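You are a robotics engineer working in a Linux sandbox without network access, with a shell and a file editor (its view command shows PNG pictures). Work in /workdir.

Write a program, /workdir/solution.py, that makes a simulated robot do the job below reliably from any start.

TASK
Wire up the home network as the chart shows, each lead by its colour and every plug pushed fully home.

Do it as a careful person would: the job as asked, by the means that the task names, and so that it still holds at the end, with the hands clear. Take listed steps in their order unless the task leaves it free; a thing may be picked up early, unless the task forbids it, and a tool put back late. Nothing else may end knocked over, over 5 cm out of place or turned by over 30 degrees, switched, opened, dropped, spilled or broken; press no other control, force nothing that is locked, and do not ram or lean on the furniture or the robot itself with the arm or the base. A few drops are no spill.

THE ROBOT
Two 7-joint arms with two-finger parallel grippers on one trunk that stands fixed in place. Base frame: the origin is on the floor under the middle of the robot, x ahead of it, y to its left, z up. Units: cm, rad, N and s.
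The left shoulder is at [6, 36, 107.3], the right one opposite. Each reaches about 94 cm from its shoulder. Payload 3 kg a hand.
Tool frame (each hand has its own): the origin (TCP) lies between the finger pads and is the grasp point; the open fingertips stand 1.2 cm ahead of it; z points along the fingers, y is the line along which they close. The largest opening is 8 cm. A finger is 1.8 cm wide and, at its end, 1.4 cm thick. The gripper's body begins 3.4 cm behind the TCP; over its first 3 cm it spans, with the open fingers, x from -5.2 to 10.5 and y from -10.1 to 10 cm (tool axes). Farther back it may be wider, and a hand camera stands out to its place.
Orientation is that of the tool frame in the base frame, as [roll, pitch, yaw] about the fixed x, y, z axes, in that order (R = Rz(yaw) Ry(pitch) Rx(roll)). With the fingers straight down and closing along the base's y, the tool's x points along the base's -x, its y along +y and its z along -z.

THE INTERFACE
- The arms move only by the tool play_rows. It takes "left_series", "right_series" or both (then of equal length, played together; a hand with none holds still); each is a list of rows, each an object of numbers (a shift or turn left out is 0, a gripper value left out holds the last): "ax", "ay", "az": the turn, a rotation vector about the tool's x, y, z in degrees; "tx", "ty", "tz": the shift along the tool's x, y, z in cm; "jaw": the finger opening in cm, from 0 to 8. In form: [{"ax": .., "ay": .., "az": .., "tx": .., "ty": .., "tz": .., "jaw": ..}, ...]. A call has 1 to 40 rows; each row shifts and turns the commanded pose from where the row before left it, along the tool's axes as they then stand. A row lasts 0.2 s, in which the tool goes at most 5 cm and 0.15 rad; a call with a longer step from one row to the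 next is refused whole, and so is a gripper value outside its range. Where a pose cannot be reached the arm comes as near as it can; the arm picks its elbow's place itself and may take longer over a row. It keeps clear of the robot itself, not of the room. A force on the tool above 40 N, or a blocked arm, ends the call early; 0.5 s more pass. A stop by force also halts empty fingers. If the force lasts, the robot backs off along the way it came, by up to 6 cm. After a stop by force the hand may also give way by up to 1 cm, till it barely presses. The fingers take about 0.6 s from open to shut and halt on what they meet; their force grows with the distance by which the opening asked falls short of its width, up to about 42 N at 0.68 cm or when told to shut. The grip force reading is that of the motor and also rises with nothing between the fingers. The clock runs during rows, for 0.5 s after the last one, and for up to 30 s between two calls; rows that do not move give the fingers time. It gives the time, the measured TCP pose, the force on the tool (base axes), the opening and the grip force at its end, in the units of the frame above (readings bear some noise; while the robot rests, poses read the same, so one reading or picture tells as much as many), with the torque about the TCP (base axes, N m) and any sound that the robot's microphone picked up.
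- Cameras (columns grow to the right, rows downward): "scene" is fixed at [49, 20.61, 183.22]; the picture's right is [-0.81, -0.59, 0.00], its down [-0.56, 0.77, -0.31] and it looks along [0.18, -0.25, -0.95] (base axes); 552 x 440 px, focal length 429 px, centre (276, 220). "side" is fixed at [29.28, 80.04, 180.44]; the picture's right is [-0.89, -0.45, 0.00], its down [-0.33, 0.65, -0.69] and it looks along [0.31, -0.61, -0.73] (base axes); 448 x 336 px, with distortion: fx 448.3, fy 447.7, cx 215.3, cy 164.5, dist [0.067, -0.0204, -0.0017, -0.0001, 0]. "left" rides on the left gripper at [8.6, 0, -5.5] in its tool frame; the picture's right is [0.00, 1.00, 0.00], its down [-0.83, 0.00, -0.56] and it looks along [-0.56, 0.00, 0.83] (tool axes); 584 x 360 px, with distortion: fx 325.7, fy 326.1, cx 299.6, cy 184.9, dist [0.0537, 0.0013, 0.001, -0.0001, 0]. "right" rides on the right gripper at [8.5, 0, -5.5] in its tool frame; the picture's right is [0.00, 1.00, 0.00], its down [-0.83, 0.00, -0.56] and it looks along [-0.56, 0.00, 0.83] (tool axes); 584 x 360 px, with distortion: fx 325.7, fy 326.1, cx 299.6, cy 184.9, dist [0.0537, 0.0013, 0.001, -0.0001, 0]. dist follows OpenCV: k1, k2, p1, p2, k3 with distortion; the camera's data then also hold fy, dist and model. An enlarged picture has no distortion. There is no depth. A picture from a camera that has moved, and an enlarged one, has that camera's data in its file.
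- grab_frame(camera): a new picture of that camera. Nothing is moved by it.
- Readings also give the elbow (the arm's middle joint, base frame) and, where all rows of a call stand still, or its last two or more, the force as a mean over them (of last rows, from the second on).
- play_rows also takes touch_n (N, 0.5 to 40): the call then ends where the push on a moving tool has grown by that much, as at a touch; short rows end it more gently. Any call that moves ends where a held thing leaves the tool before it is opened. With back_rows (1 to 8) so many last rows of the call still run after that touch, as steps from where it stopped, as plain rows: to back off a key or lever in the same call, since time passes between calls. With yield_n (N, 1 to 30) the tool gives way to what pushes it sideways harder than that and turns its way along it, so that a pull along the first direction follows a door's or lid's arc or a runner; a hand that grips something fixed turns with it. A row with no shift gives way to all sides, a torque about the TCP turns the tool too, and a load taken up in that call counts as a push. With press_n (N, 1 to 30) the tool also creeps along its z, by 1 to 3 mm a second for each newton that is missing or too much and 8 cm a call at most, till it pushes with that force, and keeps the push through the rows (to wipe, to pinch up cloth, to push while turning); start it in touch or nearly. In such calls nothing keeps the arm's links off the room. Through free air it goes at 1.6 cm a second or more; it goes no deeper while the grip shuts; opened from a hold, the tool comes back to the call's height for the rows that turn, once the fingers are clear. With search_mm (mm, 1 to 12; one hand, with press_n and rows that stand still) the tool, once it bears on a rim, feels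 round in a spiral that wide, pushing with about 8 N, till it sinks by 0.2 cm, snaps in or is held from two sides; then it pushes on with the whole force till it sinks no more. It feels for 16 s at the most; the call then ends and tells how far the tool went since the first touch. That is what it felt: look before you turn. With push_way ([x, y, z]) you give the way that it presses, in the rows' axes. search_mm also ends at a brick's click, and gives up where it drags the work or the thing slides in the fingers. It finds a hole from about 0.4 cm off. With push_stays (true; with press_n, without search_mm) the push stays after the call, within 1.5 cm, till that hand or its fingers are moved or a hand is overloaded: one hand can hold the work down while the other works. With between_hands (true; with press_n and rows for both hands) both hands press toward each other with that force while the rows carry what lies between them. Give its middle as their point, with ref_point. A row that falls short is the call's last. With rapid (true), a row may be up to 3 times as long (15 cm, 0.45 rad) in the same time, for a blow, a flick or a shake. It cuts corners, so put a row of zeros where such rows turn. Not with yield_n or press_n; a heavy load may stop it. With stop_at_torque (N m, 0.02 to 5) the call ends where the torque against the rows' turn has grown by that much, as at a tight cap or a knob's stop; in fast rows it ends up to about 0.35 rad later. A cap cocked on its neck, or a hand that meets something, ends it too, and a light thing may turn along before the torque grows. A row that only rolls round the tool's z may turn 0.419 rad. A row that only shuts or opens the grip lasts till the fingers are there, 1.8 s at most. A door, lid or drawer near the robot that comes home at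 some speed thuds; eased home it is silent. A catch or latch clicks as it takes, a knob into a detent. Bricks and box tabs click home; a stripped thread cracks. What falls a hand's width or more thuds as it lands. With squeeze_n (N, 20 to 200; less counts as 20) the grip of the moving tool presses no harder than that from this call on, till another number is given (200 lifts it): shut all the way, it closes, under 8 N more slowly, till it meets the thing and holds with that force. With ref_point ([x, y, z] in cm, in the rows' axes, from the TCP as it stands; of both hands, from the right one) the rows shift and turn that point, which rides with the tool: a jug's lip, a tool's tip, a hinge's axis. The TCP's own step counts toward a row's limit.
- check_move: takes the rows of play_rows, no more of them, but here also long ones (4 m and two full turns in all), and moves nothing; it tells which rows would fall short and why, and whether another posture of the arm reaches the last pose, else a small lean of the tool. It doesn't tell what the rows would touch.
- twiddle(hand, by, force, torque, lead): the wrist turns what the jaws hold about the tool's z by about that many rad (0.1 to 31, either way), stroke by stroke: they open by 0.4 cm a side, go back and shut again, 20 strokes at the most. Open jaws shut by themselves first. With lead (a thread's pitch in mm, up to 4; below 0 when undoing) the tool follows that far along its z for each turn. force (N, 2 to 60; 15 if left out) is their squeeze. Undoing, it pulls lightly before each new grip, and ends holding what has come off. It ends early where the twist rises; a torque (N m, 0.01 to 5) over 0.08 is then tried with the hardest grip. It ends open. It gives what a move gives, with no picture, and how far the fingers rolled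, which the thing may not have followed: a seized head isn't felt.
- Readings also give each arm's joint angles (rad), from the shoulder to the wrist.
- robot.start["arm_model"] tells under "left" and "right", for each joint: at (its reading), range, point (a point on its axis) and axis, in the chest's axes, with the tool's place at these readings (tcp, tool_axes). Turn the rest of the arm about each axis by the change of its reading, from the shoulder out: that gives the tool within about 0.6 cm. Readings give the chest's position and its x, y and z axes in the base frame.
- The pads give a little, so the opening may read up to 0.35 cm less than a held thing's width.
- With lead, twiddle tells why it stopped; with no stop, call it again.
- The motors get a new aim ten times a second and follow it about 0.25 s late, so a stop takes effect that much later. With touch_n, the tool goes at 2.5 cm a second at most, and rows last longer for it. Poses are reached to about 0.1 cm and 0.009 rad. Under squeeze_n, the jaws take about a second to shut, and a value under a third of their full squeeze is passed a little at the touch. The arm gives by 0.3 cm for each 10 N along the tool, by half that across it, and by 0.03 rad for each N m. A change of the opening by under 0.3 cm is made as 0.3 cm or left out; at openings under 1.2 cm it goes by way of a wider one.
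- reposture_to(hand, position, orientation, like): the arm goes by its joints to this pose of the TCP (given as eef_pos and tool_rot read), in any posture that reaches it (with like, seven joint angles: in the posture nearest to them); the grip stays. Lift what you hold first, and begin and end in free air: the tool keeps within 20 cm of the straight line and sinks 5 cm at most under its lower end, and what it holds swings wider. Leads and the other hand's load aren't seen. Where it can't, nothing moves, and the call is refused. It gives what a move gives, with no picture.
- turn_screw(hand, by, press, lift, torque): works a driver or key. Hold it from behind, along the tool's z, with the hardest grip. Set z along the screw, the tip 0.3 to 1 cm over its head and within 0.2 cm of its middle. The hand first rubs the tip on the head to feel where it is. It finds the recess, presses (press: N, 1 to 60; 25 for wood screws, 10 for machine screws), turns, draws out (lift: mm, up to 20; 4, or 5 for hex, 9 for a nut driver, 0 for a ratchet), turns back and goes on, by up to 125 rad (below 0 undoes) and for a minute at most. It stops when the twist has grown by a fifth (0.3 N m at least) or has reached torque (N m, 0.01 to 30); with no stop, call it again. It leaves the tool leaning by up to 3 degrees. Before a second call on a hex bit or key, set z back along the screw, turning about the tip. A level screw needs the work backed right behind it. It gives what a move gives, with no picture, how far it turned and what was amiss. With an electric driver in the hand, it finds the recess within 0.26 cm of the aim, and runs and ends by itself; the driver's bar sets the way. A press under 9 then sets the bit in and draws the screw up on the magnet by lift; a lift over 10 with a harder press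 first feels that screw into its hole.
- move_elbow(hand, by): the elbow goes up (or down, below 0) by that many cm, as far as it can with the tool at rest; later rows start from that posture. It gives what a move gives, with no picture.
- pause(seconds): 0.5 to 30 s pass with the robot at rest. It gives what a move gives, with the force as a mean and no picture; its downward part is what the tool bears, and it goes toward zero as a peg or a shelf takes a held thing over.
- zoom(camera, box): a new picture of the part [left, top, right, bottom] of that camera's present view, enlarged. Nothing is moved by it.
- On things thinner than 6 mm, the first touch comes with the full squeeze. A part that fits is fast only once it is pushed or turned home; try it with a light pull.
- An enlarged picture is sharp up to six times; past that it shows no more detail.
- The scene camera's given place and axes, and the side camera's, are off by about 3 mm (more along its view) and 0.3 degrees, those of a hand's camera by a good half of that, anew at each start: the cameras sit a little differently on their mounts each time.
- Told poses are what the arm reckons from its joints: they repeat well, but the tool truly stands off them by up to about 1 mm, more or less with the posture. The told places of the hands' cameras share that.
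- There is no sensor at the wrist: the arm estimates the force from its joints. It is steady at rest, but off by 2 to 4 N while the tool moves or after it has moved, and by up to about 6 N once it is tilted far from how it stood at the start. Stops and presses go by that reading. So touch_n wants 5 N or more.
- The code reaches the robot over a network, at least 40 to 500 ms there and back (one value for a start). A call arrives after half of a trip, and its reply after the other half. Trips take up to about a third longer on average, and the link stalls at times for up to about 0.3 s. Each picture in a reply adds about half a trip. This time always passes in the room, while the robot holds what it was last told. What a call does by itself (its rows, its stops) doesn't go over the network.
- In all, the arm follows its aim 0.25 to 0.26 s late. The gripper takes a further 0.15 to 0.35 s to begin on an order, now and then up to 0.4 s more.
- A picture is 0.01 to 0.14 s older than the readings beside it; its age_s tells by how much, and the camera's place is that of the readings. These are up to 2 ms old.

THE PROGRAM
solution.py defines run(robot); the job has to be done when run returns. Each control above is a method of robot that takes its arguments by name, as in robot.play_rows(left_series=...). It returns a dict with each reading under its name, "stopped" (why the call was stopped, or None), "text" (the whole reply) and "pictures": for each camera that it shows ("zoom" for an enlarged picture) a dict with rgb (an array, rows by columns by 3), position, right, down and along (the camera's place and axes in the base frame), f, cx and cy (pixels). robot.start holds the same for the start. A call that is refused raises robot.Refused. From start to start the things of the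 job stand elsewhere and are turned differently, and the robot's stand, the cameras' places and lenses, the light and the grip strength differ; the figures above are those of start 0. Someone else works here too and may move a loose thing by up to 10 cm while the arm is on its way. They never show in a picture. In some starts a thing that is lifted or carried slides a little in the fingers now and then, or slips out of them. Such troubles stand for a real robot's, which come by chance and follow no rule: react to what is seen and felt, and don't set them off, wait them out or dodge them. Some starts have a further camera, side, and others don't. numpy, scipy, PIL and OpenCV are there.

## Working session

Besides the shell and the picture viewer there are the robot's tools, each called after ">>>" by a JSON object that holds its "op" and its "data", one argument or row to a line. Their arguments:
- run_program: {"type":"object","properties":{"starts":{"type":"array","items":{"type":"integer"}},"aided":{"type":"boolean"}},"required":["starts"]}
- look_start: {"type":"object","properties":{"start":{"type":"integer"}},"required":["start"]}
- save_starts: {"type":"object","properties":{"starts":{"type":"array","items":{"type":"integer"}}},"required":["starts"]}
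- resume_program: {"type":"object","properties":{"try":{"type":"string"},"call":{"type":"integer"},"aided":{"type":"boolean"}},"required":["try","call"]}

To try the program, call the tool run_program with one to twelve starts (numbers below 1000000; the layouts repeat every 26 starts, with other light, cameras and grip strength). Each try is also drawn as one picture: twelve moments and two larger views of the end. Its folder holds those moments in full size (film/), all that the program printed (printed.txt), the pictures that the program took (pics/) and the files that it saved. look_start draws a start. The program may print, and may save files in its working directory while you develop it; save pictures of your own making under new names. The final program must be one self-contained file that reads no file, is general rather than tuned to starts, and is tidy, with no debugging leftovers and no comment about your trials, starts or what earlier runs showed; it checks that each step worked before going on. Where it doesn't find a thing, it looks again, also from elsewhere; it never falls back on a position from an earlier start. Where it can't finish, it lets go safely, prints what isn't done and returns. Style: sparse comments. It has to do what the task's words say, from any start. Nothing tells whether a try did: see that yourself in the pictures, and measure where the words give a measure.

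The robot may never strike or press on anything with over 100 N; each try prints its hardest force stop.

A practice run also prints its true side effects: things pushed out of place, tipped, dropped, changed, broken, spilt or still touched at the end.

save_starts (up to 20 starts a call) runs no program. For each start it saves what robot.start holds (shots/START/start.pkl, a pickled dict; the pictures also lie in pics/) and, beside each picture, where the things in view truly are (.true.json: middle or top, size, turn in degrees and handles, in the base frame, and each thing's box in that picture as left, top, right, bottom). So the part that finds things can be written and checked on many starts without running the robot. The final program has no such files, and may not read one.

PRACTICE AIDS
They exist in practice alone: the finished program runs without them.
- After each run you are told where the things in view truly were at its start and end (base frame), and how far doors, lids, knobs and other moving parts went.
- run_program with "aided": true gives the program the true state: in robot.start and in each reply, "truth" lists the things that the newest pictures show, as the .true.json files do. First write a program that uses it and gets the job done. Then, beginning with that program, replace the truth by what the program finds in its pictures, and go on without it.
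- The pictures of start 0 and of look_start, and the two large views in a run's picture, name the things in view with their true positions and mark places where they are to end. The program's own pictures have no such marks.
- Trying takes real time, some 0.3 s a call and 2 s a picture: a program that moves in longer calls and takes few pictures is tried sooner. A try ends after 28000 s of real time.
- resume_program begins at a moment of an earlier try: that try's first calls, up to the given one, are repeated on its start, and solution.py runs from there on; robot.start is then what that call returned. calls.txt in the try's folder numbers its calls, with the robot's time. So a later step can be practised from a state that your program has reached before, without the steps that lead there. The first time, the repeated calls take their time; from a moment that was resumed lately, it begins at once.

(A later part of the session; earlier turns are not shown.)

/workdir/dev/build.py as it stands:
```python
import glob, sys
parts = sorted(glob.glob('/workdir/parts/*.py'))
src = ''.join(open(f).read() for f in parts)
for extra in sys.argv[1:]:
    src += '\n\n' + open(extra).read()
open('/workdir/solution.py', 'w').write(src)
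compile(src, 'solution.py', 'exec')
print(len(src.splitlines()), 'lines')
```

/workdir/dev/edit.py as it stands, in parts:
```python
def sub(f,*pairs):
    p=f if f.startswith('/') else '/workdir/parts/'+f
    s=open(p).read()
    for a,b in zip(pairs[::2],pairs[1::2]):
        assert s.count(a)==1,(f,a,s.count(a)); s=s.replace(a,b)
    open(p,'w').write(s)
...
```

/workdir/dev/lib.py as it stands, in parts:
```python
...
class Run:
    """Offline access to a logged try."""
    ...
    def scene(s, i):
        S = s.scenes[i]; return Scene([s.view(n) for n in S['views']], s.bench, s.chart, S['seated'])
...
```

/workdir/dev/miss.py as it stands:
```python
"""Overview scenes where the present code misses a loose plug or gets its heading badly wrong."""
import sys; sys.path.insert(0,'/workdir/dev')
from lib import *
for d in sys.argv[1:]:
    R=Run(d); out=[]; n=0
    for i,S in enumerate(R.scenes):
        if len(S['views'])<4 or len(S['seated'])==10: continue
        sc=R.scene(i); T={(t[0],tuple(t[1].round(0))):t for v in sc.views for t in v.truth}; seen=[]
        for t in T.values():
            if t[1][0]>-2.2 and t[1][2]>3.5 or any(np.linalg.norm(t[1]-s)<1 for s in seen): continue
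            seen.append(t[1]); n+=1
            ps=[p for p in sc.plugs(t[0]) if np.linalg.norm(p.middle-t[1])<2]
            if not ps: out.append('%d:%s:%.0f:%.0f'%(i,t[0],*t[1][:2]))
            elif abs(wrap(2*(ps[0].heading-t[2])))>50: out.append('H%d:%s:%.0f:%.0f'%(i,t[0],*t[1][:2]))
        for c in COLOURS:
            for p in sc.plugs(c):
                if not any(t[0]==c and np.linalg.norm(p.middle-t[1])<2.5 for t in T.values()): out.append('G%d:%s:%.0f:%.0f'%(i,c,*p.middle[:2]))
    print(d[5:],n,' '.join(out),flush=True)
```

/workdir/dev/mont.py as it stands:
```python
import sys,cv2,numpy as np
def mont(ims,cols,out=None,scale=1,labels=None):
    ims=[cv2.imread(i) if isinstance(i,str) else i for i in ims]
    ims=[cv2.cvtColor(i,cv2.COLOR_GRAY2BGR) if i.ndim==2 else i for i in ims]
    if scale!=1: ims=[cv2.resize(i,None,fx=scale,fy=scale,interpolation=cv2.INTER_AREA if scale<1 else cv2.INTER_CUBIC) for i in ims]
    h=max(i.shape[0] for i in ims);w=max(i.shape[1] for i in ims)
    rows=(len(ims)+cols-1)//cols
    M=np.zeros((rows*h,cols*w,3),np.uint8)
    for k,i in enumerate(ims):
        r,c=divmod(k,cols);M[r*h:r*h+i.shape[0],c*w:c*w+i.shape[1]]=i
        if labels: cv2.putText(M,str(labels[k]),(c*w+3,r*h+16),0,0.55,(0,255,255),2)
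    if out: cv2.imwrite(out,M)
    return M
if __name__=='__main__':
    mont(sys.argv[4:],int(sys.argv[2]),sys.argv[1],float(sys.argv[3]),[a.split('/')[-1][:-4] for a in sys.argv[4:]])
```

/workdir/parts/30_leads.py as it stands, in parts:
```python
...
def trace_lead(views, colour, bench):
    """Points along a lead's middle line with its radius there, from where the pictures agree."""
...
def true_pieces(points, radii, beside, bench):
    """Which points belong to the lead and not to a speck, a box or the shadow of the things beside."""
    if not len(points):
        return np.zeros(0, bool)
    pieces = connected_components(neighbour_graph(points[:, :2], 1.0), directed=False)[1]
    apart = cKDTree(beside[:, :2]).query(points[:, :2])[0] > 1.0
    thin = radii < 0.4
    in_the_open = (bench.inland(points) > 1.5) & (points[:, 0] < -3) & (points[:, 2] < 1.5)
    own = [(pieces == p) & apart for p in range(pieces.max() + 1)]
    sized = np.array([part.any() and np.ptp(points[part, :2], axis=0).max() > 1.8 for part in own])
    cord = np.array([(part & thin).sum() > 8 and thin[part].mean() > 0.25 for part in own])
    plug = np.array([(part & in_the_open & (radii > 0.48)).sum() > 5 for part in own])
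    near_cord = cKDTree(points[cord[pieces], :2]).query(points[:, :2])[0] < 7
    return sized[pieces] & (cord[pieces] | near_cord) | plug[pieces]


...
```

```bash
cd /workdir; cat dev/lib.py; cat > dev/t12.py <<'E'
import sys; sys.path.insert(0,'/workdir/dev')
from lib import *
for a in sys.argv[1:]:
    d,i,c,x,y=a.split(':'); R=Run('data/'+d); sc=R.scene(int(i)); q=np.array([float(x),float(y)])
    P,r=trace_lead(sc.views,c,sc.bench)
    n=np.linalg.norm(P[:,:2]-q,axis=1)<4
    K=np.linalg.norm(sc.cords[c][:,:2]-q,axis=1)<4
    print(a,n.sum(),K.sum(),'max r',r[n].max() if n.any() else None)
    o=np.argsort(P[n,1]+P[n,0]*.01)
    print(np.c_[P[n],r[n]][o][::2].round(2).T)
    print([(t[0],t[1].round(1),round(t[2])) for t in sc.views[0].truth+sc.views[1].truth if t[0]==c])
E
python3 dev/t12.py 014_start22:18:black:-19:-6 017_start39:26:black:-13:-6 017_start41:22:black:-12:-18 017_start24:25:black:-19:-35
```

```text
import glob, json, os, sys, pickle
sys.path.insert(0, '/workdir/dev')
from mont import mont
exec(''.join(open(f).read() for f in sorted(glob.glob('/workdir/parts/*.py'))))
np.set_printoptions(precision=2, suppress=True, linewidth=200)
def pic(f):
    d = json.load(open(f[:-4]+'.json')); d['rgb'] = cv2.imread(f)[..., ::-1].copy(); return d
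PAL = dict(red=(0,0,255), yellow=(0,220,255), green=(0,200,0), blue=(255,80,0), black=(0,0,0))
def maskim(v):
    o = np.full(v.rgb.shape, 255, np.uint8)
    for c, m in v.masks.items(): o[m] = PAL[c]
    o[v.blind] = (255,150,255)
    return o
def truth_of(s):
    T={}
    for f in glob.glob(f'/workdir/shots/{s}/pics/*.true.json'):
        for t in json.load(open(f))['things']:
            if 'plug' in t['name']: T[tuple(t['centre'])]=t
    return list(T.values())
def mapim(leads, plugs, devices, edge, k=10):
    im=np.full((50*k,140*k,3),235,np.uint8)
    P=lambda p:(int((35-p[1])*k),int((14-p[0])*k))
    for lo,hi in devices: cv2.rectangle(im,P(lo),P(hi),(150,150,150),-1)
    cv2.line(im,P((edge,35)),P((edge,-105)),(120,120,120),1)
    for c,(pts,r) in leads.items():
        for p,q in zip(pts,r): cv2.circle(im,P(p),max(1,int(q*k)),PAL[c],-1 if p[2]<1.2 else 1)
    for p in plugs:
        cv2.arrowedLine(im,P(p.middle),P(p.point(3)),(255,0,255),1,tipLength=.2)
    return im
KIND=dict(red='power',black='power',yellow='lan',green='lan',blue='lan')
CAM_AXES=np.array([[0,1,0],[-.829,0,-.559],[-.559,0,.829]]).T
def load_view(f, W, eyes, opening=8):
    v=View(pic(f),W); v.hand='left' if 'left' in os.path.basename(f) else 'right'
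    tool=v.pose@Frame((8.55,0,-5.5),Rotation.from_matrix(CAM_AXES).as_matrix()).inverse()
    v.tool=tool; v.pose=v.pose@eyes[v.hand]; v.mark_fingers(tool,opening); return v
def load_cal(d):
    c=pickle.load(open(d+'/cal.pkl','rb')); return Frame(*c['row']),c['places'],{h:Frame(*e) for h,e in c['eyes'].items()}
class Run:
    """Offline access to a logged try."""
    def __init__(s, d):
        s.d = d if d.startswith('/') else '/workdir/' + d
        D = pickle.load(open(s.d + '/dbg.pkl', 'rb')); s.scenes, s.looks, s.cal = D['scenes'], D['looks'], D['cal']
        s.W = Frame(*s.cal['row']); s.eyes = {h: Frame(*e) for h, e in s.cal['eyes'].items()}; s.chart = s.cal['chart']
        s.bench = Bench.__new__(Bench); b = s.bench; b.ports = s.cal['places']; b.middle = (b.ports[0] + b.ports[-1]) / 2 * Y; b.table = s.cal['table']
        b.devices, first = [], 0
        for _, kinds, overhang, height in DEVICES:
            left, right = b.ports[first, 1], b.ports[first + len(kinds) - 1, 1]
            b.devices.append(((0, right - overhang, 0), (DEVICE_DEPTH, left + overhang, height))); first += len(kinds)
    def file(s, n):
        fs = [f for f in glob.glob(f'{s.d}/[0-9]*.png') + glob.glob(f'{s.d}/pics/*.png') if not os.path.basename(f).startswith('000')]
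        fs.sort(key=lambda f: int(os.path.basename(f).split('_')[0]))
        return fs[sorted(s.looks).index(n)]
    def view(s, n):
        L = s.looks[n]; v = View(pic(s.file(n)), s.W); v.hand = L['hand']; v.pose = v.pose @ s.eyes[v.hand]
        v.tool = Frame(*L['tool']); v.mark_fingers(v.tool, L['width']); v.n = n; v.truth = L['truth']; return v
    def scene(s, i):
        S = s.scenes[i]; return Scene([s.view(n) for n in S['views']], s.bench, s.chart, S['seated'])
def draw_plug(im, v, p, col=(255, 0, 255), k=1):
    sh = p.shape; uv = v.project(p.pose.out(corners((-sh.body, -sh.width / 2, -sh.height / 2), (0, sh.width / 2, sh.height / 2))))[0]
    if np.abs(uv).max() > 3000: return
    cv2.polylines(im, [cv2.convexHull(np.round((uv + .5) * k).astype(np.int32))], True, col, 1)
    a, b = np.round((v.project(p.point(np.array([0, 1.2])))[0] + .5) * k).astype(int); cv2.line(im, tuple(map(int, a)), tuple(map(int, b)), col, 1)
def true_plug(t):
    sh = SHAPES[KIND[t[0]]]; ax = turn(UP, t[2])
    return Plug(t[0], sh, Frame(t[1] - ax[:, 0] * (sh.nose - sh.body - BOOT) / 2, ax))
class FakeRig:
    def __init__(s, R): s.R = R
    def shoulder(s, h): return s.R.W.into(s.R.cal['shoulders'][h])
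    def passable(s, *a): return True
def job_of(R, i):
    J = Job.__new__(Job); S = R.scenes[i]
    J.rig = FakeRig(R); J.bench = R.bench; J.chart = R.chart; J.seated = set(S['seated']); J.setbacks = dict(S['setbacks']); J.misses = list(S['misses']); return J
def scene_map(sc, grips=(), rests=(), k=10):
    im = mapim({c: (sc.cords[c], sc.radii[c]) for c in COLOURS}, [p for c in COLOURS for p in sc.plugs(c)], sc.bench.devices, sc.bench.table[0][0], k)
    P = lambda p: (int((35 - p[1]) * k), int((14 - p[0]) * k))
    for pose, op, col in [(g.pose, g.opening, (200, 0, 200)) for g in grips if g] + [(r, .5, (0, 140, 255)) for r in rests]:
        for lo, hi in finger_boxes(op)[:2] + [((-2, -10.1, -4), (2, 10.1, -3.4))]:
            cv2.polylines(im, [cv2.convexHull(np.array([P(q) for q in hand_frame(pose).out(corners(lo, hi))], np.int32))], True, col, 1)
    return im[4 * k:46 * k, 10 * k:130 * k]
def gs(g): return g and '%s %s port%d %s cost%.1f %s open%.1f behind%.1f flip%d' % (g.colour, 'direct' if g.direct else 'pinch' if g.strand else 'body', g.port, g.hand, g.cost, g.pose[:5].round(1), g.opening, g.behind, g.flip)
014_start22:18:black:-19:-6 26 10 max r 0.48936883886375865
[[-18.72 -18.75 -18.77 -18.94 -18.97 -19.74 -19.63 -19.61 -19.57 -19.55 -19.49 -19.57 -19.79]
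 [ -9.83  -9.65  -9.44  -8.8   -8.34  -7.17  -6.58  -6.42  -6.1   -5.76  -5.45  -5.08  -4.87]
 [  0.45   0.45   0.45   0.45   0.25   0.85   0.25   0.45   0.45   0.45   0.45   0.45   0.35]
 [  0.07   0.04   0.05   0.08   0.04   0.01   0.13   0.22   0.32   0.43   0.48   0.48   0.39]]
[('black', array([-19.4,  -5.9,   0.6]), 100), ('black', array([ -1.3, -31.1,   4.2]), 0), ('black', array([-19.4,  -5.9,   0.6]), 100), ('black', array([ -1.3, -31.1,   4.2]), 0)]
017_start39:26:black:-13:-6 47 47 max r 0.4027533264885845
[[-13.43 -13.4  -13.35 -13.27 -13.18 -13.11 -13.06 -13.01 -13.01 -13.22 -13.32 -12.98 -12.64 -12.57 -13.46 -13.63 -13.85 -12.47 -12.51 -12.69 -13.08 -12.78 -12.92 -13.  ]
 [ -9.91  -9.7   -9.41  -9.05  -8.48  -8.12  -7.9   -7.48  -7.34  -7.05  -6.99  -6.7   -6.62  -6.49  -6.45  -6.45  -6.41  -6.25  -5.9   -5.71  -4.87  -4.7   -4.7   -4.69]
 [  0.25   0.25   0.25   0.25   0.45   0.25   0.25   0.45   0.45   1.15   1.45   1.05   0.65   0.45   2.35   2.45   3.05   0.25   0.25   0.25   0.85   0.25   0.65   0.65]
 [  0.12   0.12   0.12   0.11   0.13   0.15   0.24   0.35   0.36   0.4    0.4    0.3    0.24   0.24   0.25   0.19   0.18   0.26   0.25   0.26   0.24   0.15   0.15   0.15]]
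[('black', array([-12.8,  -5.8,   0.6]), 81), ('black', array([ -1.3, -31. ,   4.2]), -1), ('black', array([-12.8,  -5.8,   0.6]), 81), ('black', array([ -1.3, -31. ,   4.2]), -1)]
017_start41:22:black:-12:-18 56 56 max r 0.2582490837103059
[[-13.09 -12.78 -12.89 -12.86 -12.65 -12.68 -12.68 -12.59 -12.55 -12.27 -12.67 -12.58 -11.89 -12.2  -12.18 -12.18 -12.41 -12.48 -12.72 -11.51 -11.73 -11.72 -11.82 -11.87 -11.91 -11.79 -11.85 -12.22]
 [-21.71 -21.28 -21.1  -20.84 -20.65 -20.43 -19.98 -19.82 -19.6  -19.5  -19.32 -19.13 -18.85 -18.8  -18.67 -18.51 -18.18 -18.08 -17.69 -17.65 -17.5  -17.39 -17.3  -17.17 -16.76 -16.51 -16.45 -16.2 ]
 [  2.05   1.65   2.05   2.05   1.85   1.85   1.85   1.85   1.85   1.65   2.15   2.25   1.05   1.65   1.45   1.35   1.25   1.25   1.45   0.25   0.25   0.25   0.25   0.25   0.85   1.05   1.05   1.25]
 [  0.05   0.09   0.12   0.12   0.12   0.12   0.12   0.12   0.13   0.08   0.14   0.13   0.12   0.12   0.12   0.13   0.15   0.16   0.14   0.22   0.25   0.26   0.26   0.26   0.25   0.23   0.25   0.18]]
[('black', array([-12.1, -17.5,   0.8]), 82), ('black', array([-15. , -44.7,   0.3]), -82), ('black', array([-12.1, -17.5,   0.8]), 82), ('black', array([-15. , -44.7,   0.3]), -82)]
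017_start24:25:black:-19:-35 41 0 max r 0.6390701239870492
[[-18.89 -19.61 -19.58 -18.81 -19.35 -18.88 -18.87 -19.56 -19.   -19.05 -19.1  -19.04 -18.83 -18.8  -18.7  -19.18 -18.57 -18.48 -18.76 -18.46 -18.47]
 [-35.93 -35.77 -35.74 -35.61 -35.53 -35.3  -35.12 -34.95 -34.89 -34.67 -34.6  -34.4  -34.3  -34.03 -33.76 -33.57 -33.42 -33.16 -33.08 -32.59 -32.52]
 [  0.25   0.25   0.25   0.25   0.25   0.25   0.25   1.25   0.65   1.05   1.05   1.05   0.85   0.65   0.65   0.25   0.55   0.45   0.65   0.45   0.45]
 [  0.03   0.07   0.07   0.24   0.13   0.35   0.36   0.43   0.47   0.55   0.56   0.63   0.6    0.64   0.58   0.02   0.47   0.43   0.37   0.14   0.13]]
[('black', array([-1.3, -5.6,  4.2]), 0), ('black', array([-18.9, -34.8,   0.6]), -105), ('black', array([-1.3, -5.6,  4.2]), 0), ('black', array([-18.9, -34.8,   0.6]), -105)]
```

```bash
cd /workdir; cat dev/lg.sh dev/keep.sh; grep -E "SCENE|CHOOSE|TAKE|PLUGIN|REST|MADEROOM" data/018_start51/log.txt | cut -c1-330 | head -70
```

```text
#!/bin/bash
# usage: lg.sh run_start scene [lines] [width]
awk -v s=$2 '$1=="SCENE"{on=($2==s)} on' /workdir/data/$1/log.txt | grep -v -E "^SCENE|^  near|TEXT" | sed -E 's/ +/ /g; s/stopped in row//; s/\((left|right) hand\)//; s/the force on the tool/force/; s/array//g; s/ t[0-9]+ / /' | cut -c1-${4:-150} | head -${3:-30}
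#!/bin/bash
for d in /workdir/runs/$1_start*; do n=/workdir/data/$(basename $d); mkdir -p $n; cp $d/pics/* $d/log.txt $d/dbg.pkl $d/calls.txt $n/ 2>/dev/null; done
SCENE 0 #14 r38 [] red(-5,8,0.5 h87 p1 m0.03) red(-8,-31,0.5 h-98 p5 m0.04) yel(-11,5,0.7 h76 p-3 m0.03) yel(-21,-31,0.7 h-110 p0 m0.04) gre(-5,-87,0.6 h-77 p-1 m0.02) gre(-13,-50,0.5 h106 p6 m0.04) blu(-8,-80,0.7 h-73 p3 m0.03) blu(-20,-43,0.4 h109 p2 m0.04) bla(-10,-40,0.4 h-79 p4 m0.03) ('MISSING', [('black', array([-19.,  -3
  CHOOSE red direct port0 left cost2.3 [-4.9  7.1  1.3 87.   1.3] open2.8 behind0.0 flip0
  TAKE True
  PLUGIN True
SCENE 2 #42 r108 [0] red(-8,-29,0.5 h-71 p4 m0.04) yel(-11,5,0.7 h76 p-2 m0.03) yel(-21,-31,0.7 h-111 p1 m0.04) gre(-5,-87,0.6 h-77 p0 m0.02) gre(-13,-50,0.6 h105 p4 m0.04) blu(-8,-80,0.6 h-72 p1 m0.02) blu(-20,-43,0.5 h109 p2 m0.03) bla(-10,-40,0.5 h-79 p4 m0.03) ('MISSING', [('black', array([-19.,  -3.,   1.]))])
  CHOOSE red pinch port2 right cost6.3 [ -9.7 -24.2   1.3 -48.6   5. ] open2.2 behind2.5 flip0
  TAKE True
  REST [-11.   -17.54   1.87 -54.16   5.     0.  ]
SCENE 4 #68 r164 [0] red(-8,-22,0.5 h-54 p0 m0.04) yel(-11,5,0.7 h77 p-1 m0.03) yel(-21,-31,0.7 h-109 p-1 m0.04) gre(-5,-87,0.6 h-77 p0 m0.02) gre(-13,-50,0.4 h105 p5 m0.05) blu(-8,-80,0.5 h-73 p3 m0.03) blu(-20,-43,0.4 h108 p2 m0.04) bla(-10,-40,0.3 h-81 p7 m0.04) ('MISSING', [('black', array([-19.,  -3.,   1.]))])
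  CHOOSE green direct port9 right cost1.6 [ -4.8 -86.5   1.5 -77.4  10.1] open3.1 behind0.0 flip0
  TAKE True
  PLUGIN True
SCENE 6 #96 r241 [0, 9] red(-8,-22,0.5 h-54 p-0 m0.03) yel(-11,5,0.6 h78 p2 m0.03) yel(-21,-31,0.7 h-109 p-2 m0.04) gre(-14,-50,0.7 h57 p-1 m0.03) blu(-8,-80,0.6 h-72 p1 m0.02) blu(-20,-43,0.5 h109 p3 m0.04) bla(-10,-40,0.5 h-79 p5 m0.03) ('MISSING', [('black', array([-19.,  -3.,   1.]))])
  CHOOSE green direct port7 right cost1.4 [-14.  -50.3   1.5  57.2  13.9] open3.1 behind0.0 flip0
  TAKE True
  PLUGIN True
SCENE 8 #123 r311 [0, 7, 9] red(-8,-22,0.5 h-54 p1 m0.03) yel(-11,5,0.5 h77 p-0 m0.03) yel(-21,-31,0.6 h-109 p-0 m0.05) blu(-8,-80,0.7 h-71 p-1 m0.03) blu(-20,-43,0.5 h109 p3 m0.03) bla(-10,-40,0.5 h-79 p3 m0.03) ('MISSING', [('black', array([-19.,  -3.,   1.]))])
  CHOOSE red direct port2 left cost3.8 [ -8.7 -20.9   1.6 -54.   30.6] open2.8 behind0.0 flip0
  TAKE True
  PLUGIN True
SCENE 10 #156 r479 [0, 2, 7, 9] yel(-11,5,0.6 h76 p-3 m0.03) yel(-21,-31,0.7 h-110 p0 m0.04) blu(-8,-80,0.7 h-71 p-2 m0.02) blu(-20,-43,0.5 h109 p2 m0.04) bla(-10,-40,0.5 h-79 p5 m0.03) ('MISSING', [('black', array([-19.,  -3.,   1.]))])
  CHOOSE black direct port4 right cost2.6 [-10.6 -39.1   1.5 -79.   14.7] open2.8 behind0.0 flip0
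  TAKE True
  PLUGIN True
SCENE 12 #184 r566 [0, 2, 4, 7, 9] yel(-11,5,0.8 h72 p-9 m0.03 ERR -0.3,-0.1,0.1,-3,9) yel(-19,-32,0.7 h-108 p-1 m0.05) blu(-8,-80,0.6 h-72 p3 m0.03) blu(-20,-43,0.4 h109 p2 m0.04) ('MISSING', [('black', array([-20.,  -3.,   1.]))])
  CHOOSE black pinch port1 right cost8.0 [-14.9 -28.9   1.3 -18.4   5. ] open1.6 behind5.8 flip180
  TAKE True
  REST [-11.   -40.68   1.87 -89.88   5.     0.  ]
SCENE 14 #210 r653 [0, 2, 4, 7, 9] yel(-11,4,0.5 h100 p0 m0.04) yel(-17,-35,0.6 h-115 p1 m0.06) blu(-8,-80,0.6 h-72 p1 m0.03) blu(-20,-43,0.6 h108 p1 m0.03) bla(-18,-11,0.6 h-25 p2 m0.11 ERR -0.0,0.5,-0.0,-144,2) 
  CHOOSE black direct port1 left cost7.2 [-19.1 -10.7   1.5 -24.7  12.5] open1.9 behind0.0 flip0
SCENE 16 #225 r676 [0, 2, 4, 7, 9] yel(-11,4,0.6 h100 p2 m0.05) yel(-17,-35,0.7 h-115 p1 m0.06) blu(-8,-80,0.7 h-72 p2 m0.02) blu(-20,-43,0.4 h109 p3 m0.04) ('MISSING', [('black', array([-17., -11.,   1.]))])
  CHOOSE yellow direct port5 left cost9.1 [ -16.6  -34.     1.6 -114.8   31. ] open2.2 behind0.0 flip0
  TAKE False
SCENE 19 #257 r741 [0, 2, 4, 7, 9] yel(-11,4,0.5 h100 p3 m0.04) yel(-17,-35,0.7 h-114 p2 m0.06) blu(-8,-80,0.6 h-72 p2 m0.03) blu(-20,-43,0.5 h108 p1 m0.04) bla(-18,-12,0.7 h-12 p-4 m0.10 ERR -0.2,0.6,0.0,-132,4) 
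  CHOOSE black direct port1 left cost9.9 [-19.2 -11.2   1.6 -11.7  25.5] open2.3 behind0.0 flip0
  TAKE False
SCENE 22 #287 r802 [0, 2, 4, 7, 9] yel(-11,4,0.5 h104 p3 m0.04) yel(-17,-34,0.7 h-114 p2 m0.06) blu(-8,-80,0.6 h-72 p2 m0.03) blu(-20,-43,0.5 h109 p3 m0.03) ('MISSING', [('black', array([-17., -11.,   1.]))])
  CHOOSE blue direct port6 right cost5.4 [-19.3 -44.    1.5 109.1  13. ] open3.1 behind0.0 flip0
  TAKE True
  PLUGIN True
SCENE 24 #319 r879 [0, 2, 4, 6, 7, 9] yel(-11,4,0.5 h103 p1 m0.04) yel(-17,-34,0.7 h-113 p1 m0.06) blu(-12,-70,0.5 h-81 p3 m0.03) bla(-18,-11,0.4 h-14 p-1 m0.13 ERR 0.0,0.4,-0.2,-135,1) 
  CHOOSE blue direct port8 right cost4.6 [-11.9 -68.6   1.6 -81.   31. ] open3.1 behind0.0 flip0
  TAKE True
  PLUGIN True
SCENE 26 #347 r985 [0, 2, 4, 6, 7, 8, 9] yel(-11,4,0.5 h103 p2 m0.04) yel(-17,-34,0.7 h-113 p1 m0.06) bla(-18,-11,0.6 h-9 p-7 m0.12 ERR -0.3,0.5,-0.0,-130,7) 
  CHOOSE black direct port1 left cost7.2 [-18.8 -11.3   1.6  -9.4  12.6] open2.3 behind0.0 flip0
  TAKE True
  REST [ -11.    -16.33    5.17 -149.97   25.      0.  ]
SCENE 29 #382 r1081 [0, 2, 4, 6, 7, 8, 9] yel(-11,4,0.5 h96 p3 m0.04) yel(-17,-34,0.7 h-113 p3 m0.06) ('MISSING', [('black', array([-12., -11.,   1.]))])
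  CHOOSE yellow pinch port5 left cost9.7 [-15.5 -17.4   1.3 -93.4   5. ] open1.6 behind14.7 flip0
  TAKE True
  REST [-14.   -23.54   3.77 -76.72   5.     0.  ]
SCENE 31 #409 r1161 [0, 2, 4, 6, 7, 8, 9] yel(-12,-1,0.6 h95 p1 m0.04) yel(-16,-40,0.7 h-115 p0 m0.06) ('MISSING', [('black', array([-12., -12.,   1.]))])
  CHOOSE yellow direct port5 left cost4.5 [ -15.6  -39.     1.6 -115.5   30.4] open3.1 behind0.0 flip0
  TAKE True
  PLUGIN True
SCENE 33 #439 r1276 [0, 2, 4, 5, 6, 7, 8, 9] yel(-12,-7,0.6 h87 p2 m0.05) ('MISSING', [('black', array([-12., -11.,   1.]))])
  CHOOSE yellow direct port3 left cost2.4 [-12.5  -7.5   1.5  87.4  16.9] open3.1 behind0.0 flip0
  TAKE True
  PLUGIN True
SCENE 35 #468 r1398 [0, 2, 3, 4, 5, 6, 7, 8, 9] bla(-9,-13,1.1 h91 p-24 m0.10 ERR 0.0,-0.1,0.0,-10,6) 
  CHOOSE black pinch port1 right cost18.0 [-11.6 -24.4   1.6  31.9   5. ] open1.6 behind10.5 flip0
  TAKE True
  REST [-11.   -27.24   1.87  25.59   5.     0.  ]
SCENE 37 #491 r1460 [0, 2, 3, 4, 5, 6, 7, 8, 9] bla(-10,-16,0.8 h107 p-22 m0.07) 
  CHOOSE black pinch port1 right cost16.3 [-15.1 -35.1   1.3  69.1   5. ] open4.1 behind20.1 flip0
  TAKE True
  REST [-12.   -28.79   1.87 102.75   5.     0.  ]
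SCENE 39 #516 r1541 [0, 2, 3, 4, 5, 6, 7, 8, 9] bla(-10,-10,1.2 h121 p-23 m0.09) 
  CHOOSE black pinch port1 right cost21.3 [-10.6 -24.9   1.7  33.1  15. ] open2.2 behind14.4 flip0
```

```bash
cd /workdir; cat parts/20_ports.py | sed -n 120,174p; cat dev/edit.py; cat dev/maps.py
```

```text
        places = np.outer(np.r_[0, v[4:13] + (ports[1:] - ports[0]) @ across], Y) + PORT_HEIGHT * UP
        eyes = {hand: Frame(e[:3], Rotation.from_rotvec(e[3:], degrees=True).as_matrix())
                for hand, e in zip(HANDS, v[13:].reshape(2, 6))}
        return row, places, eyes

    def errors(v):
        row, places, eyes = unpack(v)
        misses = [np.cross(ray, (view.pose @ eyes[view.hand]).into(row.out(places[index]))) for view, index, ray in sights]
        return np.r_[np.ravel(misses) / 0.08, v[13:] / 0.17, v[:13] / 5]

    return unpack(least_squares(errors, np.zeros(25), loss='soft_l1').x)


def table_end(views, line, way, limit):
    """How far from a line on the table its colour ends in the given direction."""
    spans = np.arange(0, limit, 0.25)
    grid = line + spans[:, None, None] * way
    changes = []
    for view in views:
        uv = view.project(grid)[0]
        shown = ~flagged(view.blind, uv, True)
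        colours = np.ma.array(np.log(sample(view.rgb, uv) + 10), mask=np.repeat(~shown[..., None], 3, -1))
        change = np.linalg.norm(np.ma.median(colours[4:] - colours[:-4], 1).filled(0), axis=1)
        changes.append(np.ma.array(change, mask=(shown[4:] & shown[:-4]).mean(1) < 0.25))
    ended = np.ma.mean(np.ma.array(changes), 0).filled(0) > 0.2
    return spans[3 + np.argmax(ended)] if ended.any() else limit


class Bench:
    """What stands fixed: the ports, the devices' cases and the table's outline."""

    def __init__(self, ports, views):
        self.ports = ports
        self.middle = (ports[0] + ports[-1]) / 2 * Y
        self.devices, first = [], 0
        for _, kinds, overhang, height in DEVICES:
            left, right = ports[first, 1], ports[first + len(kinds) - 1, 1]
            self.devices.append(((0, right - overhang, 0), (DEVICE_DEPTH, left + overhang, height)))
            first += len(kinds)
        front = 10 + table_end(views, np.linspace(ports[0], ports[-1], 150) * Y - 10 * X, -X, 30)
        left, right = (port[1] + side * (8 + table_end(views, np.linspace(-front * X, -X, 60) + (port[1] + 8 * side) * Y, side * Y, 22))
                       for port, side in ((ports[0], 1), (ports[-1], -1)))
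        self.table = ((-front, right), (DEVICE_DEPTH, left))

    def inland(self, points):
        """How far points lie inside the table's outline."""
        return -box_distance(np.asarray(points)[..., :2], *self.table)

    def mark_murk(self, view):
        """Marks where the background is too dark to tell a black lead."""
        uv = lattice(*(np.arange(0, n, 4) + 1.5 for n in view.size[::-1]))[..., ::-1]
        off_table = (self.inland(view.meet(uv, 2, 0.0)) < 0.3) | (view.rays(uv)[..., 2] > -0.1)
        view.murky = cv2.resize(off_table.astype(np.uint8), tuple(view.size)) > 0
        for low, high in self.devices:
            view.murky |= view.cover(corners(np.subtract(low, (0.3, 1.0, 0)), np.add(high, (0, 1.0, 0.3))), 1)
def sub(f,*pairs):
    p=f if f.startswith('/') else '/workdir/parts/'+f
    s=open(p).read()
    for a,b in zip(pairs[::2],pairs[1::2]):
        assert s.count(a)==1,(f,a,s.count(a)); s=s.replace(a,b)
    open(p,'w').write(s)
def between(f,a,b,new):
    p=f if f.startswith('/') else '/workdir/parts/'+f
    s=open(p).read(); i=s.index(a); j=s.index(b,i) if b else len(s)
    open(p,'w').write(s[:i]+new+s[j:])
"""Top-down maps of logged overview scenes with the grip that the present planner picks."""
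import sys; sys.path.insert(0,'/workdir/dev')
from lib import *
R=Run(sys.argv[1]); idx=list(map(int,sys.argv[2:])) or [i for i,S in enumerate(R.scenes) if len(S['views'])>3]
ims=[]
for i in idx:
    sc=R.scene(i); J=job_of(R,i); g=J.choose(sc); print(i,gs(g))
    rest=[Planner(J.rig,sc,J.misses).resting_pose(g)] if g and not g.direct else []
    ims.append(scene_map(sc,[g],rest,10 if len(idx)<7 else 6))
mont(ims,1 if len(idx)<4 else 2 if len(idx)<15 else 3,'/workdir/v/a.png',1,idx)
```

```bash
cd /workdir; cp -r parts dev/parts_018; python3 - <<'E'
import sys; sys.path.insert(0,'dev')
from edit import *
sub('30_leads.py',"""    own = [(pieces == p) & apart for p in range(pieces.max() + 1)]
    sized = np.array([part.any() and np.ptp(points[part, :2], axis=0).max() > 1.8 for part in own])
""","""    whole = [pieces == p for p in range(pieces.max() + 1)]
    own = [part & apart for part in whole]
    sized = np.array([part.any() and np.ptp(points[part, :2], axis=0).max() > 1.8 for part in own])
    sized |= np.array([(part & in_the_open & ~thin).sum() > 3 for part in whole])
""")
E
(time python3 dev/miss.py data/014_start22 data/017_start24 data/017_start25 data/017_start39 data/017_start41 data/017_start48) > /tmp/m1.txt 2>&1 &
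(time python3 dev/miss.py data/014_start{0,12,13,14,15,16,17}) > /tmp/m2.txt 2>&1; wait; cat /tmp/m1.txt /tmp/m2.txt
```

```text
014_start22 137 0:yellow:-19:-39 H2:red:-15:2 H2:red:-1:-34 2:yellow:-19:-39 4:yellow:-19:-39 6:yellow:-19:-39 8:yellow:-19:-39 10:yellow:-19:-39 14:yellow:-19:-39 16:yellow:-19:-39 24:black:-19:-6 24:yellow:-19:-39 33:black:-19:-7 35:black:-19:-7
017_start24 116 H11:red:-1:-16 H13:red:-1:-16 H15:red:-1:-16 H17:red:-1:-16
017_start25 43 
017_start39 123 26:black:-13:-6
017_start41 107 22:black:-12:-18
017_start48 119 0:yellow:-19:-39 2:yellow:-19:-39 4:yellow:-19:-39 H30:black:-14:-17 H32:black:-14:-17 H34:black:-14:-36

real	4m9.556s
user	2m55.627s
sys	0m1.329s
014_start0 82 
014_start12 79 
014_start13 108 2:black:-10:-39 31:black:-3:-25 H37:black:-3:-25
014_start14 100 
014_start15 113 
014_start16 92 
014_start17 77 

real	4m22.958s
user	3m8.951s
sys	0m1.544s
```

```bash
cd /workdir; python3 dev/build.py dev/dbg.py && python3 dev/smoke.py 2>&1 | tail -3; cat dev/summ.py; df -h /workdir | tail -1; du -sh data runs
```

```text
1552 lines
smoke ok  red~+ red~+ red~+ gre~+ gre9!plug!tip+ gre~+ U0 U1 yel3!take Q
import sys,re,glob
for d in sorted(glob.glob(f'/workdir/data/{sys.argv[1]}_start*'),key=lambda d:int(d.split('start')[-1])):
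    o=[];sc=0
    for l in open(d+'/log.txt'):
        w=l.split()
        if not w: continue
        if w[0]=='SCENE': sc=int(w[1]); real=w[3]
        elif w[0]=='CONFIRM': o.append(' %d:'%sc+('?' if w[1]=='None' else w[1][:3]+(w[3][4:] if w[2]=='direct' else '~' if w[2]=='pinch' else '=')))
        elif w[0]=='CHOOSE' and w[1]=='None': o.append(' %d:none'%sc)
        elif w[:2]==['TAKE','False']: o.append('!T')
        elif w[:2]==['PLUGIN','False']: o.append('!P')
        elif w[0]=='PUSHED': o.append('+')
        elif w[0]=='TIPPED': o.append('!tip')
        elif w[0][0]=='#' and "'touch_n': 9}" in l and 'stopped' in l: o.append('[snag]')
        elif w[0]=='REPOSTURE': o.append(' Q')
        elif w[0]=='UNSEATED': o.append(' U'+w[1])
        elif w[0]=='Traceback': o.append(' CRASH')
        elif w[0][0]=='#' and 'stopped' in l and 'touch_n' not in l and 'search_mm' not in l: o.append('[slip]' if 'left the' in l or 'slip' in l else '[stop]')
        elif w[0][0]=='#' and re.search(r'\bpop\b',l): o.append('[pop]')
        elif w[0][0]=='#' and 'SHORT' in l: o.append('[s]')
    print(d.split('start')[-1],real,re.sub(r'(\[s\])+','[s]',''.join(o)))
/dev/vda        252G  5.7G   76G   7% /
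2.1G	data
79M	runs
```

>>> {"op": "run_program", "data": {
  "starts": [51,77,74,65],
  "aided": true
}}

```text
start 51: the program ran to its end; ended at 2195 s after 1395 calls; force stops 0; side effects: none; picture: runs/019_start51/film.png
truly, at the start (base frame, cm): red lead middle [70.3, 11.1, 74.3]; red plug middle [73.1, 30.0, 74.6], turned -5.0 degrees; red plug middle [70.0, -8.1, 74.6], turned 175.0 degrees; black lead middle [59.7, 0.1, 74.4]; black plug middle [59.0, 19.2, 74.7], turned 14.0 degrees; black plug middle [67.4, -17.5, 74.6], turned -167.0 degrees; yellow lead middle [60.6, 9.7, 74.3]; yellow plug middle [67.4, 27.7, 74.6], turned -13.0 degrees; yellow plug middle [57.1, -9.1, 74.7], turned 160.0 degrees; blue lead middle [62.3, -39.7, 74.3]; blue plug middle [58.3, -20.7, 74.6], turned 18.0 degrees; blue plug middle [70.1, -57.5, 74.6], turned -162.0 degrees; green lead middle [68.0, -46.5, 74.3]; green plug middle [64.9, -27.5, 74.6], turned 13.0 degrees; green plug middle [73.5, -65.1, 74.6], turned -167.0 degrees
truly, at the end (base frame, cm): red lead middle [66.8, 14.5, 76.1]; red plug middle [76.6, 22.3, 78.2], turned -90.0 degrees; red plug middle [76.5, 6.7, 78.1], turned -89.0 degrees; black lead middle [66.1, -2.4, 76.3]; black plug middle [66.6, 14.5, 74.7], turned 24.0 degrees; black plug middle [76.6, -8.7, 78.2], turned -90.0 degrees; yellow lead middle [66.6, -6.8, 76.1]; yellow plug middle [76.8, 0.3, 78.2], turned -89.0 degrees; yellow plug middle [76.8, -13.9, 78.2], turned -90.0 degrees; blue lead middle [66.7, -27.3, 76.2]; blue plug middle [76.8, -19.1, 78.2], turned -90.0 degrees; blue plug middle [76.8, -35.5, 78.2], turned -90.0 degrees; green lead middle [67.4, -35.2, 76.1]; green plug middle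 [76.8, -24.3, 78.2], turned -90.0 degrees; green plug middle [76.8, -49.5, 78.2], turned -90.0 degrees
Not done, because too many attempts failed. Ports still to be plugged, counted from the left: 2
 red0 red~ gre9 gre7 red2+ bla4 bla~ bla~ bla~ ? yel5 yel3 blu6 blu8 bla1++!plug bla~ bla~ bla~ bla~ bla~ bla~ Q ROOM bla~ bla~ bla~ bla~ bla~ bla~ ROOM bla~ bla~ bla~ bla~ ROOM bla~ bla~ bla~ bla~ ROOM bla~ bla~ bla~ bla~ ROOM bla~ bla~ bla~ bla~ ROOM bla~ bla~ bla~ bla~ ROOM bla~ bla~ bla~ bla~ ROOM bla~ real 3172

start 77: the program ran to its end; ended at 583 s after 329 calls; force stops 0; side effects: none; picture: runs/019_start77/film.png
truly, at the start (base frame, cm): red lead middle [70.3, 11.0, 74.3]; red plug middle [73.1, 30.0, 74.6], turned -5.0 degrees; red plug middle [70.0, -8.1, 74.6], turned 175.0 degrees; black lead middle [59.7, 0.0, 74.4]; black plug middle [59.0, 19.1, 74.7], turned 14.0 degrees; black plug middle [67.4, -17.5, 74.6], turned -167.0 degrees; yellow lead middle [60.6, 9.7, 74.3]; yellow plug middle [67.4, 27.7, 74.6], turned -13.0 degrees; yellow plug middle [57.1, -9.1, 74.7], turned 160.0 degrees; blue lead middle [62.3, -39.7, 74.3]; blue plug middle [58.3, -20.7, 74.6], turned 18.0 degrees; blue plug middle [70.1, -57.5, 74.6], turned -162.0 degrees; green lead middle [67.9, -46.5, 74.3]; green plug middle [64.9, -27.5, 74.6], turned 13.0 degrees; green plug middle [73.5, -65.1, 74.6], turned -167.0 degrees
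truly, at the end (base frame, cm): red lead middle [70.8, 9.8, 77.8]; red plug middle [76.6, 22.3, 78.2], turned -89.0 degrees; red plug middle [76.6, 6.7, 78.2], turned -90.0 degrees; black lead middle [70.2, 1.7, 76.9]; black plug middle [76.6, 16.6, 78.2], turned -87.0 degrees; black plug middle [76.6, -8.7, 78.2], turned -91.0 degrees; yellow lead middle [66.9, -7.6, 76.1]; yellow plug middle [76.8, 0.3, 78.2], turned -90.0 degrees; yellow plug middle [76.8, -13.9, 78.2], turned -89.0 degrees; blue lead middle [66.7, -27.3, 76.2]; blue plug middle [76.8, -19.1, 78.2], turned -90.0 degrees; blue plug middle [76.8, -35.5, 78.2], turned -90.0 degrees; green lead middle [67.4, -35.2, 76.2]; green plug middle [76.8, -24.3, 78.2], turned -90.0 degrees; green plug middle [76.8, -49.5, 78.2], turned -90.0 degrees
 red0 red~ gre9 gre7 red2 blu6 blu8 bla4 bla1 yel5 yel3 real 917

start 74: the program ran to its end; ended at 687 s after 411 calls; force stops 0; side effects: none; picture: runs/019_start74/film.png
truly, at the start (base frame, cm): red lead middle [71.5, 16.7, 74.3]; red plug middle [70.0, 35.8, 74.6], turned 7.0 degrees; red plug middle [75.3, -2.2, 74.6], turned -172.0 degrees; black lead middle [65.4, 9.7, 74.4]; black plug middle [75.4, 25.6, 74.6], turned -23.0 degrees; black plug middle [64.1, -9.0, 74.6], turned 166.0 degrees; yellow lead middle [56.7, 12.5, 74.3]; yellow plug middle [57.4, 31.8, 74.6], turned 3.0 degrees; yellow plug middle [59.4, -6.8, 74.6], turned -177.0 degrees; blue lead middle [61.4, -18.5, 74.7]; blue plug middle [58.0, 0.5, 74.6], turned 15.0 degrees; blue plug middle [68.2, -36.7, 74.6], turned -165.0 degrees; green lead middle [62.2, -33.5, 74.3]; green plug middle [67.7, -14.6, 74.6], turned -5.0 degrees; green plug middle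 [64.5, -53.1, 74.6], turned 175.0 degrees
truly, at the end (base frame, cm): red lead middle [66.8, 24.6, 76.2]; red plug middle [76.6, 32.3, 78.2], turned -90.0 degrees; red plug middle [76.6, 16.7, 78.2], turned -90.0 degrees; black lead middle [67.0, 14.1, 76.4]; black plug middle [76.6, 26.7, 78.3], turned -90.0 degrees; black plug middle [76.6, 1.4, 78.2], turned -91.0 degrees; yellow lead middle [66.6, 3.8, 76.3]; yellow plug middle [76.8, 10.3, 78.2], turned -90.0 degrees; blue lead middle [66.8, -17.1, 76.6]; blue plug middle [76.8, -9.1, 78.2], turned -90.0 degrees; blue plug middle [76.8, -25.5, 78.1], turned -90.0 degrees; green lead middle [66.7, -26.8, 76.1]; green plug middle [76.8, -14.3, 78.2], turned -90.0 degrees; green plug middle [76.8, -39.4, 78.2], turned -92.0 degrees
 red~ gre9 gre~ gre7 red0 red2 bla4+ bla~ bla1 blu~ yel3 yel5 blu6 blu8 real 1056

start 65: the program ran to its end; ended at 1124 s after 708 calls; force stops 0; side effects: none; picture: runs/019_start65/film.png
truly, at the start (base frame, cm): red lead middle [62.9, 12.1, 74.3]; red plug middle [64.9, 31.0, 74.6], turned 0.0 degrees; red plug middle [63.7, -6.9, 74.6], turned 179.0 degrees; black lead middle [67.4, 16.3, 74.3]; black plug middle [69.9, 35.5, 74.6], turned 9.0 degrees; black plug middle [71.2, -2.8, 74.6], turned -179.0 degrees; yellow lead middle [73.2, 10.0, 74.3]; yellow plug middle [74.3, 29.3, 74.6], turned 2.0 degrees; yellow plug middle [75.5, -9.2, 74.6], turned -178.0 degrees; blue lead middle [59.5, -21.3, 74.3]; blue plug middle [55.7, -2.3, 74.6], turned 17.0 degrees; blue plug middle [67.2, -39.1, 74.6], turned -163.0 degrees; green lead middle [72.4, -28.0, 74.3]; green plug middle [67.5, -9.0, 74.6], turned 1.0 degrees; green plug middle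 [68.4, -47.5, 74.6], turned -179.0 degrees
truly, at the end (base frame, cm): red lead middle [66.8, 23.6, 76.9]; red plug middle [76.6, 32.3, 78.2], turned -89.0 degrees; red plug middle [76.6, 16.7, 78.2], turned -89.0 degrees; black lead middle [67.6, 13.3, 77.0]; black plug middle [76.6, 26.6, 78.2], turned -87.0 degrees; black plug middle [76.6, 1.4, 78.2], turned -92.0 degrees; yellow lead middle [66.6, 3.1, 76.7]; yellow plug middle [76.8, 10.3, 78.2], turned 90.0 degrees; yellow plug middle [76.8, -3.9, 78.2], turned 91.0 degrees; blue lead middle [66.7, -17.5, 76.2]; blue plug middle [76.7, -9.2, 78.2], turned -88.0 degrees; blue plug middle [76.8, -25.5, 78.2], turned -91.0 degrees; green lead middle [69.9, -26.2, 76.0]; green plug middle [76.8, -14.3, 78.2], turned -90.0 degrees; green plug middle [76.8, -39.5, 78.2], turned -90.0 degrees
 yel~ gre~ bla~ gre9 gre~ gre7 bla4 Q bla~ bla1+ red0 red2 blu6 blu~ blu8 yel5!take!tip yel5!take!tip yel5!take!tip yel5!take!tip yel5!take!tip yel5!take!tip yel5 yel~!take yel3!plug yel~ yel3 real 1538
```

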